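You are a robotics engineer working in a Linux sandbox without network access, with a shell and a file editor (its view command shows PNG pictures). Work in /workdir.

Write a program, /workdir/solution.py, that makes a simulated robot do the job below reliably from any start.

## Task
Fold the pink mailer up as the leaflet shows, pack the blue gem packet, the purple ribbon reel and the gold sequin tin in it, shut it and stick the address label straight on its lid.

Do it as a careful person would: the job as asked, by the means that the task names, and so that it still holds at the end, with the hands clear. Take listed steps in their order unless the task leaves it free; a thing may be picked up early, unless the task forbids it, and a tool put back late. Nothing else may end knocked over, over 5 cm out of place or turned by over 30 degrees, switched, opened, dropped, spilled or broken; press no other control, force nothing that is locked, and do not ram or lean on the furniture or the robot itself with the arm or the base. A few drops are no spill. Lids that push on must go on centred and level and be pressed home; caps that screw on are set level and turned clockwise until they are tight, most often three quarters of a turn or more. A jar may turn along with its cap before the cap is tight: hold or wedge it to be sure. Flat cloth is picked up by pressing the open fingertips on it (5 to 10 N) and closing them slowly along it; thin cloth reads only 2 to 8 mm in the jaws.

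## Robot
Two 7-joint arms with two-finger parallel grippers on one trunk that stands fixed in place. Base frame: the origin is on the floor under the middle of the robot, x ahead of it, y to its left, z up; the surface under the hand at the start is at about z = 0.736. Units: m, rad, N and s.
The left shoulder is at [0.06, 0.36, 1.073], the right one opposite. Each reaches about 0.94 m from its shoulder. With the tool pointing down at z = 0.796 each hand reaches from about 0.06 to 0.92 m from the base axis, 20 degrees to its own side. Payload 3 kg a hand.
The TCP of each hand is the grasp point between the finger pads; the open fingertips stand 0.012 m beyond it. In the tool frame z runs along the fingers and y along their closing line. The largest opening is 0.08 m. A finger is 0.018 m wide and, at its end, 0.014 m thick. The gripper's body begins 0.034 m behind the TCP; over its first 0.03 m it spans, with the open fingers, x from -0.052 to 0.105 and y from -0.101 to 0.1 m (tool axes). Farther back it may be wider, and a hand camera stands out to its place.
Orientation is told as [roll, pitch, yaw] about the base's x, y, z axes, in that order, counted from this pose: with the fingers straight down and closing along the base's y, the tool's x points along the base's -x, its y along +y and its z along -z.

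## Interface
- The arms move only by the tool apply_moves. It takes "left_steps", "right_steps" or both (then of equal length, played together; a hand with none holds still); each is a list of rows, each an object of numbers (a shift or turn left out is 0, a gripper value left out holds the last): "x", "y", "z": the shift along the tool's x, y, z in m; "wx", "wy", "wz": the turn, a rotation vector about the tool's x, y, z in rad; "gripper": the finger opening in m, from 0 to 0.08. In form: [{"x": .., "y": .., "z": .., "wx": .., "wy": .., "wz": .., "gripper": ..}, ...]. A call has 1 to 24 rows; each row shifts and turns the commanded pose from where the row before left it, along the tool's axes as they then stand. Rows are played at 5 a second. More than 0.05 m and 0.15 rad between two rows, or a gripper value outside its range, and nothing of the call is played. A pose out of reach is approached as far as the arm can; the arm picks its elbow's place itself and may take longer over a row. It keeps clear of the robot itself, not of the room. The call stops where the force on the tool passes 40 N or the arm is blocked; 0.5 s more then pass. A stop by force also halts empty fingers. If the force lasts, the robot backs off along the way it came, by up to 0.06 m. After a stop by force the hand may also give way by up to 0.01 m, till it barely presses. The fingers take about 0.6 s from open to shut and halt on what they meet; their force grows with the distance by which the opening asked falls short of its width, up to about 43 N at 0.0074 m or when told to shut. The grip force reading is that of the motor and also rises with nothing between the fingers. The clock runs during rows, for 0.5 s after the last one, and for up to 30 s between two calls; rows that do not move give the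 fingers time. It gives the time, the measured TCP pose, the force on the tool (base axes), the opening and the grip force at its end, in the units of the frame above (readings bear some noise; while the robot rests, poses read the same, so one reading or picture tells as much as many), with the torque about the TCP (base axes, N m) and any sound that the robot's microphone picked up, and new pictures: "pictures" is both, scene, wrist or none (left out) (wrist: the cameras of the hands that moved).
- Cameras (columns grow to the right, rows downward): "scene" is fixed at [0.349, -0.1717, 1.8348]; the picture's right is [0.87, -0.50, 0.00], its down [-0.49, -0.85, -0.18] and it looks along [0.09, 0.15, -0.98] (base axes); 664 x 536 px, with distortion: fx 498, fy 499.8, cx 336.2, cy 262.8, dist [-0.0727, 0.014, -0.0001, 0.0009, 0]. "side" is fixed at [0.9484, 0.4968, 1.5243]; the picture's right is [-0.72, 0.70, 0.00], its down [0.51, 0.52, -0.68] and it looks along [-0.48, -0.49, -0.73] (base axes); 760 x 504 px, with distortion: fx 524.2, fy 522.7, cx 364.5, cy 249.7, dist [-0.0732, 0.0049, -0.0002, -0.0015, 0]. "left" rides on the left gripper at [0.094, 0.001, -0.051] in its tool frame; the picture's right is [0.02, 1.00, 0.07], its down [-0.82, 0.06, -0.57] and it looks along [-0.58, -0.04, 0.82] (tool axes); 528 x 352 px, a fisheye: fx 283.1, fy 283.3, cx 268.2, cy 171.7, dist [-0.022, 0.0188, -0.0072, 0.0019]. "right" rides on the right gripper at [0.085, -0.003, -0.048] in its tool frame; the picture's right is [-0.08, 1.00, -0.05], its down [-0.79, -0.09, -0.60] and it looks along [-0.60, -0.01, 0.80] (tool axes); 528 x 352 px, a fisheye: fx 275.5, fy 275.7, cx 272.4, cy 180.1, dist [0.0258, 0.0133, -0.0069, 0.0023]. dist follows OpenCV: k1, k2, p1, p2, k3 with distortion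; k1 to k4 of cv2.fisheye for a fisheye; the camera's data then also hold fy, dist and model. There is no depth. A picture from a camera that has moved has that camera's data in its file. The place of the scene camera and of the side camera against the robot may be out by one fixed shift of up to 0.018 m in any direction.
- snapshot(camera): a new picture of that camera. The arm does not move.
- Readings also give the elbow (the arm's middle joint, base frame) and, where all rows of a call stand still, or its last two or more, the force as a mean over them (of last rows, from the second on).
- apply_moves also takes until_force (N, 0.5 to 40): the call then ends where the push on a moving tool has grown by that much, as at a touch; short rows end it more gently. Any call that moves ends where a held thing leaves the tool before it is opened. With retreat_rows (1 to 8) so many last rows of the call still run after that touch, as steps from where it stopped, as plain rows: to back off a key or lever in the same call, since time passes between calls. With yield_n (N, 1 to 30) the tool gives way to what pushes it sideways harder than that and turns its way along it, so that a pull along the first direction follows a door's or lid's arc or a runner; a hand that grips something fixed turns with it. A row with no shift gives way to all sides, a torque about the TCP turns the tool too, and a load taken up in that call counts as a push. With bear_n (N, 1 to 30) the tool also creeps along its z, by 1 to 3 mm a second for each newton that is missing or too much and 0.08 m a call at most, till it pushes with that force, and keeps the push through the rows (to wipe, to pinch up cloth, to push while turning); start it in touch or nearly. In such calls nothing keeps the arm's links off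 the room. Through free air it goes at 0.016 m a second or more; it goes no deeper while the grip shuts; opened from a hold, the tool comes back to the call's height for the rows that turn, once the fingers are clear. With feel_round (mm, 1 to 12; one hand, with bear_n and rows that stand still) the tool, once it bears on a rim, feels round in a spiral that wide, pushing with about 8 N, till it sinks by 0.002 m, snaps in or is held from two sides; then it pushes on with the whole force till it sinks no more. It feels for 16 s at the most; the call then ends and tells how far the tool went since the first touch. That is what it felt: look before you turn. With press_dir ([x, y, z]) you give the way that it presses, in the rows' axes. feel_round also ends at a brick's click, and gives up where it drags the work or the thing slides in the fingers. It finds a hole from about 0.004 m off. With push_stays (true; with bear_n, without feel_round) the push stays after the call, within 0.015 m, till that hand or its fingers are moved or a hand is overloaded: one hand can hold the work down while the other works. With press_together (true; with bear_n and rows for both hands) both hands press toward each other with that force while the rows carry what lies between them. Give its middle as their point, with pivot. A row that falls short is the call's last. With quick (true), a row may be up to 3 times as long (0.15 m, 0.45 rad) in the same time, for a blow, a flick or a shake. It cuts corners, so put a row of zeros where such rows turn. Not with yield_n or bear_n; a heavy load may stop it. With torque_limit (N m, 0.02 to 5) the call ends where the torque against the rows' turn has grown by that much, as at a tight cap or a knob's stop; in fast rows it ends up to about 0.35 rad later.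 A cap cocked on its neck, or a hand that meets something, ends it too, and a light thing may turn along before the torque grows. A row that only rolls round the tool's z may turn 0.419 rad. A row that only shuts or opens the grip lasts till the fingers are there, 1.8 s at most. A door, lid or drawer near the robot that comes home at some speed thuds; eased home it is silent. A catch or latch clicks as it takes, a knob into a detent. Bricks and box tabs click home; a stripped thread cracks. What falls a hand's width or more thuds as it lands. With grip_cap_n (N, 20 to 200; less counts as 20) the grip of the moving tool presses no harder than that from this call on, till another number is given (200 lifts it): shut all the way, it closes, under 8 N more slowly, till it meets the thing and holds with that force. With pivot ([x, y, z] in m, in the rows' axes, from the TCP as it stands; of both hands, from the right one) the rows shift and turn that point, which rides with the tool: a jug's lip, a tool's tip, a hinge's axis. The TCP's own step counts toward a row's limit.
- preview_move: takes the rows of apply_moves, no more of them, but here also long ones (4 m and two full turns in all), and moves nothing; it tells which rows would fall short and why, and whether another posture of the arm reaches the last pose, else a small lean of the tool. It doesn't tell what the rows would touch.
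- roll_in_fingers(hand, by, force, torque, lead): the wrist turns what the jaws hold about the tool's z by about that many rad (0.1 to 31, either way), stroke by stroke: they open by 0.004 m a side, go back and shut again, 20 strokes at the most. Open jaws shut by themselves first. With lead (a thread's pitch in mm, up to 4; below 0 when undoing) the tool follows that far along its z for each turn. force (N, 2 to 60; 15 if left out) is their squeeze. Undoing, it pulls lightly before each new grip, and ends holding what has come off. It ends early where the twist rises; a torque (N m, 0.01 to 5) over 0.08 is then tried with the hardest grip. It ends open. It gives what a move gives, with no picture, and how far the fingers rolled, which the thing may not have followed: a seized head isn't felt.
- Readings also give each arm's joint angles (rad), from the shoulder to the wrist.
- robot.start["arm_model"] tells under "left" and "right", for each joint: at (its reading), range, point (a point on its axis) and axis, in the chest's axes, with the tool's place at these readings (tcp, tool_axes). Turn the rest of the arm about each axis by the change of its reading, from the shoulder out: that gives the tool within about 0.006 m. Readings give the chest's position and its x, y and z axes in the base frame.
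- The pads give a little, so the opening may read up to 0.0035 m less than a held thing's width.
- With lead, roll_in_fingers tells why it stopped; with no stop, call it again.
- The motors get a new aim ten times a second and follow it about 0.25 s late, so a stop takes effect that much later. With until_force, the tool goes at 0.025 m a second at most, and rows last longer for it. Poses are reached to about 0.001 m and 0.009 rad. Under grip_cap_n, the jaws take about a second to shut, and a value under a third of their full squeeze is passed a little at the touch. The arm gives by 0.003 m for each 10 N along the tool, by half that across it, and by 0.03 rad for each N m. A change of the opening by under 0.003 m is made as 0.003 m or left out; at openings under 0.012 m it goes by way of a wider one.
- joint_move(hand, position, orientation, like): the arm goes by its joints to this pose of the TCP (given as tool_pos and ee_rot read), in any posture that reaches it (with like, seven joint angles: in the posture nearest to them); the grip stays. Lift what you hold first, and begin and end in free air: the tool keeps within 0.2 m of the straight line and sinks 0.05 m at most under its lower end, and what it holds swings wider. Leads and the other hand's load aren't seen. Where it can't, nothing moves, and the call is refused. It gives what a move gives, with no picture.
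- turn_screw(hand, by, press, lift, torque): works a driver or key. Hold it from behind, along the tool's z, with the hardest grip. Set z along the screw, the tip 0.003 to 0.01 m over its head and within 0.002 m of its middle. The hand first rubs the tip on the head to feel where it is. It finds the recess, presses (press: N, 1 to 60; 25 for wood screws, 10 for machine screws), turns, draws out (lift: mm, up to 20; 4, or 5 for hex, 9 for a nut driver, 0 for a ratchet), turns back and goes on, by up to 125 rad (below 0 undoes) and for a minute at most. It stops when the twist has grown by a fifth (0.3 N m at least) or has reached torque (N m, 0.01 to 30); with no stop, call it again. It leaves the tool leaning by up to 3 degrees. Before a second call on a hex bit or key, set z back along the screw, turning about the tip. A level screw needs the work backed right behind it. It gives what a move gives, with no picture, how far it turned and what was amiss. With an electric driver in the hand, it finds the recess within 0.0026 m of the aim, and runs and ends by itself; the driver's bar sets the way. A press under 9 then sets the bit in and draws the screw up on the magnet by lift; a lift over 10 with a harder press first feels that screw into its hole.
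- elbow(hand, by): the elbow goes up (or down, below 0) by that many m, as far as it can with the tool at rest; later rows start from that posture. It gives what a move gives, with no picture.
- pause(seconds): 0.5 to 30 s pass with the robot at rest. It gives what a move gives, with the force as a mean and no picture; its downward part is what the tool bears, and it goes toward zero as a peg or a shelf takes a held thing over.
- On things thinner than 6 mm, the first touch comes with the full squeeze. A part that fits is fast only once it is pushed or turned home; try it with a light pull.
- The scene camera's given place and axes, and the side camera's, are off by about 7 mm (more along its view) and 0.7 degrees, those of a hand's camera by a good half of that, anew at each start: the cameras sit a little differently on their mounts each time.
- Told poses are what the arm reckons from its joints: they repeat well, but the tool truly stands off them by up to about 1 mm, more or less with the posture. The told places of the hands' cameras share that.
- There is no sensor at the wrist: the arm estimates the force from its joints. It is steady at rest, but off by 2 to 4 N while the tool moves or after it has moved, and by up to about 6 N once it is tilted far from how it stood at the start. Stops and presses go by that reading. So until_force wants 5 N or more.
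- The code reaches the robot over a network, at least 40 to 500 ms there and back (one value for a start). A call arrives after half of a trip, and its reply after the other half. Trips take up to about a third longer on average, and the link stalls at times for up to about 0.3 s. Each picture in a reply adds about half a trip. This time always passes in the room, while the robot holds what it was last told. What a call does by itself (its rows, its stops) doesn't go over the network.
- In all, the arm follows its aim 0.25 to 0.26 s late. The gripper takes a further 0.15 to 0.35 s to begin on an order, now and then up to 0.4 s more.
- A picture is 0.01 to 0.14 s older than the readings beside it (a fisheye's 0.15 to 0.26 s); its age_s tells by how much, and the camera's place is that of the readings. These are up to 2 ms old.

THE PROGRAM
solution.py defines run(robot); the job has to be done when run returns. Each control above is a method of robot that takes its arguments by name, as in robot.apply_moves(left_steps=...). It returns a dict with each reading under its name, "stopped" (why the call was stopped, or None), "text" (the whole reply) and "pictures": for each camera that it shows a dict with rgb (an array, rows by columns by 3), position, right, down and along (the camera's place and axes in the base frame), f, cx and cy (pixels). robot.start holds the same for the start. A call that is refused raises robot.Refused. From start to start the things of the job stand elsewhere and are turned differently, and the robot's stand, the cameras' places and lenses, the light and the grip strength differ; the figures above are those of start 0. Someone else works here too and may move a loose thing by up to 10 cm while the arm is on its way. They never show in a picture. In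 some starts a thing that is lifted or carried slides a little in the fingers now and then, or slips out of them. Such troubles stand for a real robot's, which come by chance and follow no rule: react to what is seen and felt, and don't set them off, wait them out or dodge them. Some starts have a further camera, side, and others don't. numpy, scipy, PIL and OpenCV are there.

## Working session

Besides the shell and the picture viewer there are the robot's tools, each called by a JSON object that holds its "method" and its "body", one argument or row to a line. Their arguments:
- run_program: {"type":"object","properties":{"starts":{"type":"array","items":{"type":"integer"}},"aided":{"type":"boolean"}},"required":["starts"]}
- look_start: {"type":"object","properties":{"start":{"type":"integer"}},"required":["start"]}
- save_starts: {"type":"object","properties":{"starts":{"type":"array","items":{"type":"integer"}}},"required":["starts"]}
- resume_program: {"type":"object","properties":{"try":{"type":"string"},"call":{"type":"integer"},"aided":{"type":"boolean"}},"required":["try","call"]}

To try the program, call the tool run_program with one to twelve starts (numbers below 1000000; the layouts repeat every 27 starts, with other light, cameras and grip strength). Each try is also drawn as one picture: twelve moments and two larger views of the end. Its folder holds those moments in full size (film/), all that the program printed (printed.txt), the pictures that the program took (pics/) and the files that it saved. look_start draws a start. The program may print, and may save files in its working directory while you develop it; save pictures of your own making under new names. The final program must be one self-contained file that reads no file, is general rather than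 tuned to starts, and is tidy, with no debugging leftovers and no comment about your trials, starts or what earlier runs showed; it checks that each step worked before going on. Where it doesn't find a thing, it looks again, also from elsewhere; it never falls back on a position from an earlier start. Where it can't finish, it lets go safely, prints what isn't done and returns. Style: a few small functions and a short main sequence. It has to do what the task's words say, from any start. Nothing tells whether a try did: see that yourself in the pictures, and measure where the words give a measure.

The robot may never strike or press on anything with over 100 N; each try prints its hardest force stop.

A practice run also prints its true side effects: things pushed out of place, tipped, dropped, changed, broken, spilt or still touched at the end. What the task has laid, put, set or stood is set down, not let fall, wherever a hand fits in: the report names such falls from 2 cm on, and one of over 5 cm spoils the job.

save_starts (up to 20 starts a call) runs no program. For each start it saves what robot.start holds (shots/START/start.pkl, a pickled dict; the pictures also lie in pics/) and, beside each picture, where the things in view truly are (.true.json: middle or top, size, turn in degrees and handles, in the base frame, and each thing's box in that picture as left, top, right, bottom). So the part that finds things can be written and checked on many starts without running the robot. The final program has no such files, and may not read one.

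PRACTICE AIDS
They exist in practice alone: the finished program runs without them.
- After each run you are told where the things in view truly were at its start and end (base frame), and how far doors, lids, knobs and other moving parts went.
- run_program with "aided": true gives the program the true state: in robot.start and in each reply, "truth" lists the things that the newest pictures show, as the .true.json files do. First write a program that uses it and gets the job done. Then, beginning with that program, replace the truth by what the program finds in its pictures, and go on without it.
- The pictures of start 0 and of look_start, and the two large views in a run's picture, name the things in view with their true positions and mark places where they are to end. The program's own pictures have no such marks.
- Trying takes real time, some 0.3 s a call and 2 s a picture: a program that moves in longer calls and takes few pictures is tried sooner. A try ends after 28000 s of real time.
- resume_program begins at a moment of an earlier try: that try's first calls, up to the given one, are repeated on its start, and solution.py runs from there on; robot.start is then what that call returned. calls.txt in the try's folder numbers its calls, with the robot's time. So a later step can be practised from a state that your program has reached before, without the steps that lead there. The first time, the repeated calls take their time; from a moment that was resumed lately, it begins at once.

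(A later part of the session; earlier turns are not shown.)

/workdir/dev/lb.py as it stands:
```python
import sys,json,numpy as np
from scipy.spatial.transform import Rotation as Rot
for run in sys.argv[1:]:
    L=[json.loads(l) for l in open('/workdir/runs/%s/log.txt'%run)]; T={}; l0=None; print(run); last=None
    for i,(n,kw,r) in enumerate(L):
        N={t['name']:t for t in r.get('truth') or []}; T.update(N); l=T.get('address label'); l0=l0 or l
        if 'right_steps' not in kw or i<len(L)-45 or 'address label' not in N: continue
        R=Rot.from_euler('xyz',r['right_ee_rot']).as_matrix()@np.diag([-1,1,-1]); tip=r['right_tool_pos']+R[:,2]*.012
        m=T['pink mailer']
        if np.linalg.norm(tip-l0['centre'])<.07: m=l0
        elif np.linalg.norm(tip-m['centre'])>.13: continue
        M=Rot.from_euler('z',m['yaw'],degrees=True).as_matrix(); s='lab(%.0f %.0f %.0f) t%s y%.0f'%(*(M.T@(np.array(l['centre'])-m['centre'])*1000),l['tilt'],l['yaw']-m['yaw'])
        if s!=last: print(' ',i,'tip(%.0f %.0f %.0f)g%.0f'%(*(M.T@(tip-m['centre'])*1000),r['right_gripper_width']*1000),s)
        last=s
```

```bash
cd /workdir && python3 dev/lb.py 088_start79 088_start62 088_start44 088_start31 088_start70 088_start49; ls runs/088_start79; cat dev/sub.py
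```

```text
088_start79
  520 tip(-30 -25 16)g40 lab(0 0 0) t0 y0
  522 tip(-9 -25 1)g20 lab(0 0 1) t0 y0
  523 tip(-9 -25 1)g8 lab(1 0 5) t0 y0
  524 tip(-9 -25 1)g0 lab(2 1 6) t0 y0
  525 tip(-11 -25 61)g0 lab(-5 1 54) t39 y1
  529 tip(27 -26 106)g0 lab(30 1 97) t65 y3
  530 tip(9 -25 74)g0 lab(19 1 75) t24 y1
  531 tip(21 -25 80)g24 lab(32 1 69) t18 y10
  532 tip(19 -25 69)g24 lab(34 2 61) t2 y11
  534 tip(20 -24 62)g25 lab(34 1 61) t2 y11
  535 tip(10 -25 62)g43 lab(34 1 60) t3 y11
  536 tip(1 -25 63)g61 lab(34 -0 60) t3 y12
  537 tip(1 -25 80)g61 lab(34 1 60) t3 y12
088_start62
  533 tip(-31 -27 16)g40 lab(0 0 0) t0 y0
  535 tip(-11 -27 2)g20 lab(0 0 1) t0 y0
  536 tip(-11 -27 2)g8 lab(0 0 5) t0 y0
  537 tip(-11 -27 2)g0 lab(1 1 6) t1 y-2
  538 tip(-10 -27 62)g0 lab(-1 -1 54) t39 y-3
  542 tip(27 -24 107)g0 lab(32 4 97) t65 y-5
  543 tip(9 -24 76)g0 lab(22 4 76) t24 y-2
  544 tip(20 -24 80)g24 lab(22 4 76) t23 y-1
  545 tip(19 -24 68)g24 lab(19 5 74) t18 y1
  546 tip(18 -23 63)g24 lab(18 5 70) t2 y0
  547 tip(19 -24 62)g24 lab(18 5 69) t2 y0
  548 tip(9 -25 62)g42 lab(17 4 61) t3 y0
  549 tip(-0 -24 63)g60 lab(17 3 61) t3 y0
  552 tip(5 -25 68)g0 lab(17 4 61) t3 y0
088_start44
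  567 tip(-29 -27 16)g40 lab(0 0 0) t0 y0
  569 tip(-9 -25 2)g20 lab(0 0 1) t0 y0
  570 tip(-9 -25 2)g7 lab(1 1 4) t0 y0
  571 tip(-10 -26 2)g0 lab(1 1 6) t3 y-1
  572 tip(-9 -26 62)g0 lab(-2 0 54) t39 y-1
  576 tip(30 -23 106)g0 lab(33 2 94) t66 y-1
  577 tip(11 -23 75)g0 lab(21 3 75) t23 y0
  578 tip(22 -23 80)g24 lab(22 3 75) t23 y0
  579 tip(22 -23 69)g24 lab(19 3 74) t20 y1
  580 tip(21 -23 63)g24 lab(19 3 69) t2 y1
  582 tip(11 -24 62)g43 lab(18 2 60) t3 y0
  584 tip(1 -25 81)g60 lab(18 3 60) t3 y1
  588 tip(7 7 67)g0 lab(19 3 60) t3 y1
  589 tip(6 24 67)g0 lab(18 3 60) t3 y1
088_start31
  505 tip(-31 -26 17)g40 lab(0 0 0) t0 y0
  507 tip(-12 -27 3)g20 lab(0 0 1) t0 y0
  508 tip(-12 -27 2)g8 lab(1 1 5) t0 y0
  509 tip(-12 -27 2)g0 lab(1 1 6) t2 y-1
  510 tip(-11 -27 61)g0 lab(-3 -1 53) t39 y-1
  511 tip(-11 -27 61)g0 lab(-4 -0 53) t39 y-1
  514 tip(27 -25 107)g0 lab(31 4 96) t66 y-1
  515 tip(9 -24 75)g0 lab(20 3 75) t22 y0
  516 tip(20 -23 81)g24 lab(26 5 76) t30 y1
  517 tip(19 -24 69)g24 lab(29 6 74) t24 y5
  518 tip(20 -25 62)g24 lab(28 5 67) t2 y4
  520 tip(10 -24 63)g42 lab(28 5 61) t3 y4
  521 tip(1 -25 63)g60 lab(28 4 61) t3 y4
  524 tip(5 -26 67)g0 lab(28 5 61) t3 y4
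  525 tip(5 -9 67)g0 lab(28 4 61) t3 y4
  527 tip(5 23 67)g0 lab(27 5 61) t3 y4
088_start70
  519 tip(-32 -26 15)g40 lab(0 0 0) t0 y0
  522 tip(-12 -26 0)g7 lab(1 -1 4) t0 y0
  523 tip(-12 -26 1)g0 lab(1 -1 5) t0 y0
  524 tip(-12 -26 59)g0 lab(-3 -1 51) t39 y0
  528 tip(26 -26 107)g0 lab(31 -0 97) t66 y1
  529 tip(9 -25 76)g0 lab(19 1 76) t24 y1
  530 tip(19 -25 80)g24 lab(19 1 76) t23 y0
  531 tip(18 -25 70)g24 lab(17 2 74) t20 y2
  532 tip(18 -26 63)g24 lab(16 1 69) t3 y1
  533 tip(18 -26 62)g24 lab(16 -0 69) t3 y1
  534 tip(9 -26 63)g42 lab(16 -0 61) t3 y2
  536 tip(-1 -26 81)g60 lab(16 -0 61) t3 y1
088_start49
  552 tip(-30 -26 17)g40 lab(0 0 0) t0 y0
  554 tip(-10 -26 2)g20 lab(0 0 1) t0 y0
  555 tip(-10 -26 2)g7 lab(0 1 4) t0 y0
  556 tip(-10 -26 2)g0 lab(0 1 6) t3 y-1
  557 tip(-10 -25 61)g0 lab(-2 1 53) t39 y-1
  558 tip(-10 -25 60)g0 lab(-3 1 52) t39 y-1
  561 tip(29 -24 107)g0 lab(31 1 96) t66 y-2
  562 tip(11 -23 74)g0 lab(22 3 76) t21 y-1
  563 tip(21 -23 81)g24 lab(26 3 76) t29 y1
  564 tip(21 -25 69)g24 lab(29 3 74) t23 y4
  565 tip(20 -25 62)g24 lab(27 3 68) t2 y4
  566 tip(20 -25 62)g24 lab(27 2 68) t2 y4
  567 tip(11 -26 62)g42 lab(27 2 61) t3 y5
  568 tip(-0 -25 63)g61 lab(26 2 61) t3 y4
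  569 tip(-0 -25 81)g60 lab(27 2 61) t3 y4
  571 tip(4 -26 67)g0 lab(26 2 61) t3 y4
  572 tip(4 -9 68)g0 lab(27 2 61) t3 y4
  573 tip(5 7 67)g0 lab(27 1 61) t3 y4
  574 tip(5 23 67)g0 lab(26 2 61) t3 y4
calls.txt
film
film.png
log.txt
pics
printed.txt
solution.py
def sub(name, *pairs):
    p='/workdir/src/%s.py'%name; s=open(p).read()
    for a,b in zip(pairs[::2],pairs[1::2]):
        assert s.count(a)==1,(name,s.count(a),a[:60]); s=s.replace(a,b)
    open(p,'w').write(s)
def between(name,a,b,new):
    p='/workdir/src/%s.py'%name; s=open(p).read(); i=s.index(a); j=s.index(b,i) if b else len(s)
    open(p,'w').write(s[:i]+new+s[j:])
```

```bash
cd /workdir && ls -d runs/06* runs/078* runs/073*; for r in runs/06[0-3]*; do echo $r $(ls $r/pics | wc -l); tail -c 700 $r/printed.txt; echo; done; python3 - <<'E'
import json
L=[json.loads(l) for l in open('runs/088_start79/log.txt')]
for i in (0,524,525,530,531,532,540):
    for t in L[i][2].get('truth') or []:
        if 'label' in t['name']: print(i,t)
E
```

```text
runs/060_start15
runs/061_start15
runs/062_start15
runs/063_start15
runs/064_start15
runs/065_start15
runs/066_start10
runs/067_start10
runs/068_start10
runs/069_start10
runs/073_start10
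runs/078_start13
runs/060_start15 22
], -94.0, 0, [0.056, 0.07, 0.0])
  ! t=914 the right forearm leant on something, up to 80 N | hardest press of base, trunk or arm so far: 77 N | stopped 
([0.0, 0.0, 0.0], -94.0, 0, [0.056, 0.07, 0.0]) [-2.  3. -1.]
  ! t=916 hardest press of base, trunk or arm so far: 77 N
([0.0, 0.0, 0.0], -94.0, 0, [0.056, 0.07, 0.0]) [-4.  4. -1.]
  ! t=919 hardest press of base, trunk or arm so far: 77 N
([0.0, 0.0, 0.0], -94.0, 0, [0.056, 0.07, 0.0]) [-2.  2. -2.]
  ! t=921 hardest press of base, trunk or arm so far: 77 N
([0.0, 0.0, 0.0], -94.0, 0, [0.056, 0.07, 0.0]) [-2.  2. -2.]
  ! t=924 hardest press of base, trunk or arm so far: 77 N
([0.0, 0.0, 0.0], -94.0, 0, [0.056, 0.07, 0.0]) [-3.  1. -0.]

runs/061_start15 24
# take
20.0 0.0
([0.0, 0.0, 0.0], -94.0, 0, [0.056, 0.07, 0.0])
8.3 0.0
([1.0, 1.0, 3.0], -94.0, 0, [0.056, 0.07, 0.0])
0.2 37.1
([2.0, 1.0, 6.0], -94.0, 0, [0.056, 0.07, 0.0])
([1.0, 0.0, 8.0], -94.0, 14, [0.056, 0.07, 0.0]) [-2.  1. -0.]
([1.0, 0.0, 12.0], -94.0, 25, [0.056, 0.07, 0.0]) [-2.  1.  0.]
([-3.0, -0.0, 22.0], -94.0, 39, [0.056, 0.07, 0.0]) [-2.  0.  2.]
([-3.0, -0.0, 52.0], -93.0, 39, [0.056, 0.07, 0.0]) [-3. -0.  0.]

runs/062_start15 14
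# put
above ([14.0, -0.0, 36.0], -96.0, 65, [0.056, 0.07, 0.0]) [-2.  2.  0.]
edge ([16.0, 1.0, 24.0], -96.0, 61, [0.056, 0.07, 0.0]) [-2.  3. -2.]
laid ([8.0, 1.0, 13.0], -96.0, 25, [0.056, 0.07, 0.0]) [-2.  1.  1.]
open ([11.0, 1.0, 14.0], -94.0, 31, [0.056, 0.07, 0.0]) [-3. -0.  1.]
back ([1.0, 0.0, 14.0], -96.0, 32, [0.056, 0.07, 0.0]) [-2. -0.  0.]
back ([-23.0, -0.0, 14.0], -96.0, 32, [0.056, 0.07, 0.0]) [-2. -1. -2.]
up ([-21.0, 18.0, 39.0], -127.0, 90, [0.056, 0.07, 0.0]) [-2. -1.  1.]

runs/063_start15 18
 -2.0], -95.0, 3, [0.056, 0.07, 0.0]) [-3. -1.  4.]
up ([-9.0, 0.0, -2.0], -95.0, 3, [0.056, 0.07, 0.0]) [-3. -1. -2.]
([-9.0, 0.0, -2.0], -95.0, 3, [0.056, 0.07, 0.0]) [-1.  0.  2.]
([-9.0, -1.0, -2.0], -95.0, 3, [0.056, 0.07, 0.0]) [0. 1. 4.]
([-9.0, -1.0, -2.0], -95.0, 3, [0.056, 0.07, 0.0]) [-1. -1.  7.]
([-9.0, -1.0, -2.0], -95.0, 3, [0.056, 0.07, 0.0]) [-4.  0.  6.]
([-9.0, 0.0, -2.0], -95.0, 3, [0.056, 0.07, 0.0]) [-3. -0.  6.]
([-9.0, 0.0, -2.0], -95.0, 3, [0.056, 0.07, 0.0]) [-4. -2.  6.]
([-9.0, 0.0, -2.0], -95.0, 3, [0.056, 0.07, 0.0]) [-3. -0.  6.]
([-9.0, 0.0, -2.0], -95.0, 2, [0.056, 0.07, 0.0]) [-2. -0.  8.]
done ([-9.0, 0.0, -2.0], -95.0, 3, [0.056, 0.07, 0.0]) [-0.  1.  0.]

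0 {'name': 'address label', 'centre': [0.63, -0.501, 0.816], 'size': [0.056, 0.07, 0.0], 'yaw': -116.0, 'tilt': 0, 'foot_top_z': [0.816, 0.817]}
0 {'name': 'label feeder', 'centre': [0.674, -0.522, 0.779], 'size': [0.12, 0.118, 0.075], 'yaw': -116.0, 'tilt': 0, 'foot_top_z': [0.741, 0.816]}
524 {'name': 'address label', 'centre': [0.63, -0.503, 0.822], 'size': [0.056, 0.07, 0.0], 'yaw': -116.0, 'tilt': 0, 'foot_top_z': [0.816, 0.828]}
524 {'name': 'label feeder', 'centre': [0.674, -0.523, 0.779], 'size': [0.12, 0.118, 0.075], 'yaw': -116.0, 'tilt': 0, 'foot_top_z': [0.741, 0.816]}
525 {'name': 'address label', 'centre': [0.633, -0.497, 0.87], 'size': [0.056, 0.07, 0.0], 'yaw': -115.0, 'tilt': 39, 'foot_top_z': [0.851, 0.889]}
525 {'name': 'label feeder', 'centre': [0.674, -0.523, 0.779], 'size': [0.12, 0.118, 0.075], 'yaw': -116.0, 'tilt': 0, 'foot_top_z': [0.741, 0.816]}
530 {'name': 'address label', 'centre': [0.57, 0.022, 0.818], 'size': [0.056, 0.07, 0.0], 'yaw': -92.0, 'tilt': 24, 'foot_top_z': [0.803, 0.833]}
531 {'name': 'address label', 'centre': [0.569, 0.009, 0.812], 'size': [0.056, 0.07, 0.0], 'yaw': -83.0, 'tilt': 18, 'foot_top_z': [0.803, 0.822]}
532 {'name': 'address label', 'centre': [0.57, 0.007, 0.804], 'size': [0.056, 0.07, 0.0], 'yaw': -82.0, 'tilt': 2, 'foot_top_z': [0.802, 0.806]}
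540 {'name': 'address label', 'centre': [0.57, 0.006, 0.803], 'size': [0.056, 0.07, 0.0], 'yaw': -81.0, 'tilt': 3, 'foot_top_z': [0.801, 0.805]}
```

```bash
cd /workdir && ls runs/061_start15/pics runs/062_start15/pics runs/063_start15/pics | grep png | tr '\n' ' '; python3 - <<'E'
import cv2,glob,numpy as np
fs=[f for r in ('061','062','063') for f in sorted(glob.glob('runs/%s_start15/pics/*right*.png'%r))]
print(len(fs),fs)
ims=[cv2.imread(f)[60:352,100:440] for f in fs][:12]
while len(ims)%4: ims.append(np.zeros_like(ims[0]))
cv2.imwrite('v/a.png',np.vstack([np.hstack(ims[i:i+4]) for i in range(0,len(ims),4)]))
E
```

```text
389_right.png 392_scene.png 395_right.png 397_right.png 399_right.png 402_right.png 405_right.png 408_right.png 410_right.png 412_right.png 414_right.png 415_side.png 417_right.png 420_right.png 424_right.png 428_right.png 431_right.png 434_right.png 437_right.png 419_right.png 422_right.png 425_right.png 428_right.png 431_right.png 434_right.png 437_right.png 440_right.png 461_right.png 26 ['runs/061_start15/pics/389_right.png', 'runs/061_start15/pics/395_right.png', 'runs/061_start15/pics/397_right.png', 'runs/061_start15/pics/399_right.png', 'runs/061_start15/pics/402_right.png', 'runs/061_start15/pics/405_right.png', 'runs/061_start15/pics/408_right.png', 'runs/061_start15/pics/410_right.png', 'runs/061_start15/pics/412_right.png', 'runs/061_start15/pics/414_right.png', 'runs/062_start15/pics/417_right.png', 'runs/062_start15/pics/420_right.png', 'runs/062_start15/pics/424_right.png', 'runs/062_start15/pics/428_right.png', 'runs/062_start15/pics/431_right.png', 'runs/062_start15/pics/434_right.png', 'runs/062_start15/pics/437_right.png', 'runs/063_start15/pics/419_right.png', 'runs/063_start15/pics/422_right.png', 'runs/063_start15/pics/425_right.png',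 'runs/063_start15/pics/428_right.png', 'runs/063_start15/pics/431_right.png', 'runs/063_start15/pics/434_right.png', 'runs/063_start15/pics/437_right.png', 'runs/063_start15/pics/440_right.png', 'runs/063_start15/pics/461_right.png']
```

View /workdir/v/a.png

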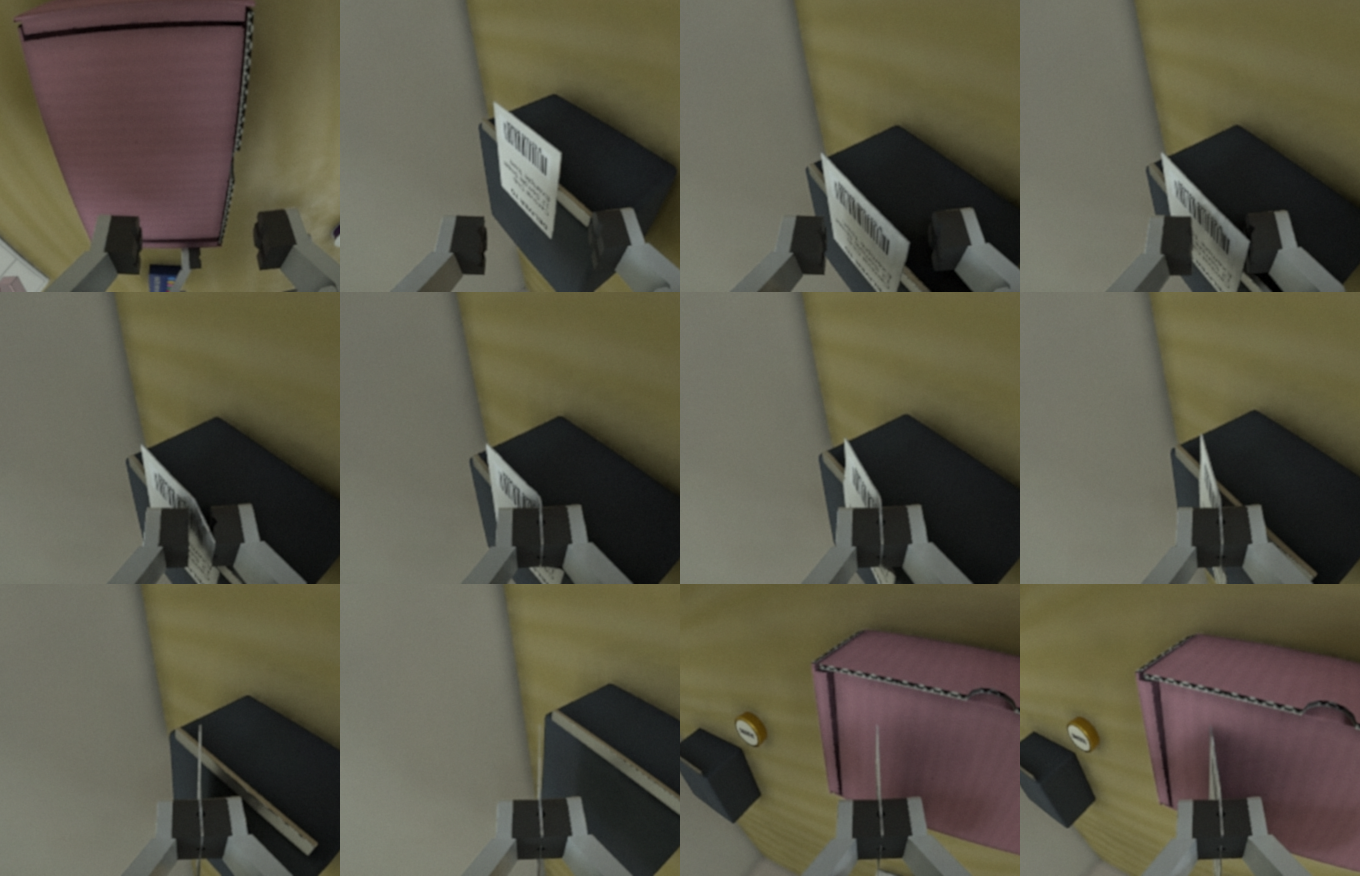

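```bash
cd /workdir && python3 - <<'E'
import cv2,glob,numpy as np
fs=[f for r in ('061','062','063') for f in sorted(glob.glob('runs/%s_start15/pics/*right*.png'%r))][12:]
fs=[f for f in fs if not any(k in f for k in ('062_start15/pics/434','063_start15/pics/461'))]
ims=[cv2.resize(cv2.imread(f)[190:352,160:350],None,fx=1.9,fy=1.9,interpolation=cv2.INTER_CUBIC) for f in fs][:12]
while len(ims)%4: ims.append(np.zeros_like(ims[0]))
cv2.imwrite('v/a.png',np.vstack([np.hstack(ims[i:i+4]) for i in range(0,len(ims),4)]))
E
cat runs/063_start15/printed.txt | head -14; cat dev/e21.py
```

```text
# put
laid ([5.0, 1.0, 14.0], -96.0, 26, [0.056, 0.07, 0.0]) [-2.  0. -1.]
open ([4.0, 1.0, 14.0], -95.0, 25, [0.056, 0.07, 0.0]) [-2.  2.  1.]
low ([-9.0, 0.0, 12.0], -95.0, 21, [0.056, 0.07, 0.0]) [-1.  1. -1.]
touch -0.1 ([-9.0, 0.0, 7.0], -95.0, 2, [0.056, 0.07, 0.0]) [-1. -1.  2.]
press ([-9.0, 0.0, 6.0], -95.0, 2, [0.056, 0.07, 0.0]) [-2. -0.  2.]
wide ([-10.0, 0.0, -2.0], -96.0, 3, [0.056, 0.07, 0.0]) [-2. -0.  2.]
wide ([-9.0, 0.0, -2.0], -95.0, 3, [0.056, 0.07, 0.0]) [-3. -1.  4.]
up ([-9.0, 0.0, -2.0], -95.0, 3, [0.056, 0.07, 0.0]) [-3. -1. -2.]
([-9.0, 0.0, -2.0], -95.0, 3, [0.056, 0.07, 0.0]) [-1.  0.  2.]
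([-9.0, -1.0, -2.0], -95.0, 3, [0.056, 0.07, 0.0]) [0. 1. 4.]
([-9.0, -1.0, -2.0], -95.0, 3, [0.056, 0.07, 0.0]) [-1. -1.  7.]
([-9.0, -1.0, -2.0], -95.0, 3, [0.056, 0.07, 0.0]) [-4.  0.  6.]
([-9.0, 0.0, -2.0], -95.0, 3, [0.056, 0.07, 0.0]) [-3. -0.  6.]

def lab(a, f):
    t = [t for t in a.last['truth'] if t['name'] == 'address label']
    return t and (np.round(f.M.T @ (t[0]['centre'] - f.O) * 1000).tolist(), t[0]['yaw'], t[0]['tilt'], t[0]['size'])


def run(robot):
    a = Arms(robot); f = true_frame(a, .7393); now = lambda: true_frame(a, f.O[2])
    l = Frame(f.P(20, 0, 63.5), f.M); R = turn(Y, -27) @ FRONT
    def say(t): a.look('right'); wait(a, .5); print(t, lab(a, l), np.round(a.force('right')))
    print('# put'); move(a, 'left', f.at(-330, 0, 200, FRONT))
    move(a, 'right', [l.at(10, -25, 90, R), l.at(10, -25, 45, R)], 30)
    move(a, 'right', [l.at(10, -25, 33, R), l.at(1, -25, 26, R), l.at(-8, -25, 14, R)], 2); say('laid')
    move(a, 'right', [l.at(-8, -25, 14, R, (0, g / 2, 12), g) for g in (4, 8, 12, 16, 20, 24, 24, 24)]); say('open')
    S = turn(Y, 5) @ FRONT
    move(a, 'right', l.at(3, -25, 7, S, (0, -12, 12)), 2); say('low')
    a.touch('right'); z = l.of(a.pose('right'), (0, -12, 12))[2]; say('touch %.1f' % z)
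    move(a, 'right', l.at(3, -25, z - 2, S, (0, -12, 12)), 1, pushing=True); say('press')
    for g0 in (24, 42):
        move(a, 'right', [l.at(3, -25, z - 2, S, (0, -g / 2, 12), g) for g in range(g0 + 3, g0 + 19, 3)], pushing=True); say('wide')
    rise(a, 'right', 20); say('up')
    jaws(a, 'right', 0)
    for y in (-25, -8, 8, 25):
        for x in (13, -13):
            move(a, 'right', [l.at(x, y, z + 6, FRONT)] * 2 + [l.at(x, y, z + h, FRONT) for h in (2, 0, -2, -3.5)], 20, pushing=True); print(lab(a, l), np.round(a.force('right')))
            rise(a, 'right', 10)
    rise(a, 'right', 50, 80); say('done')
```

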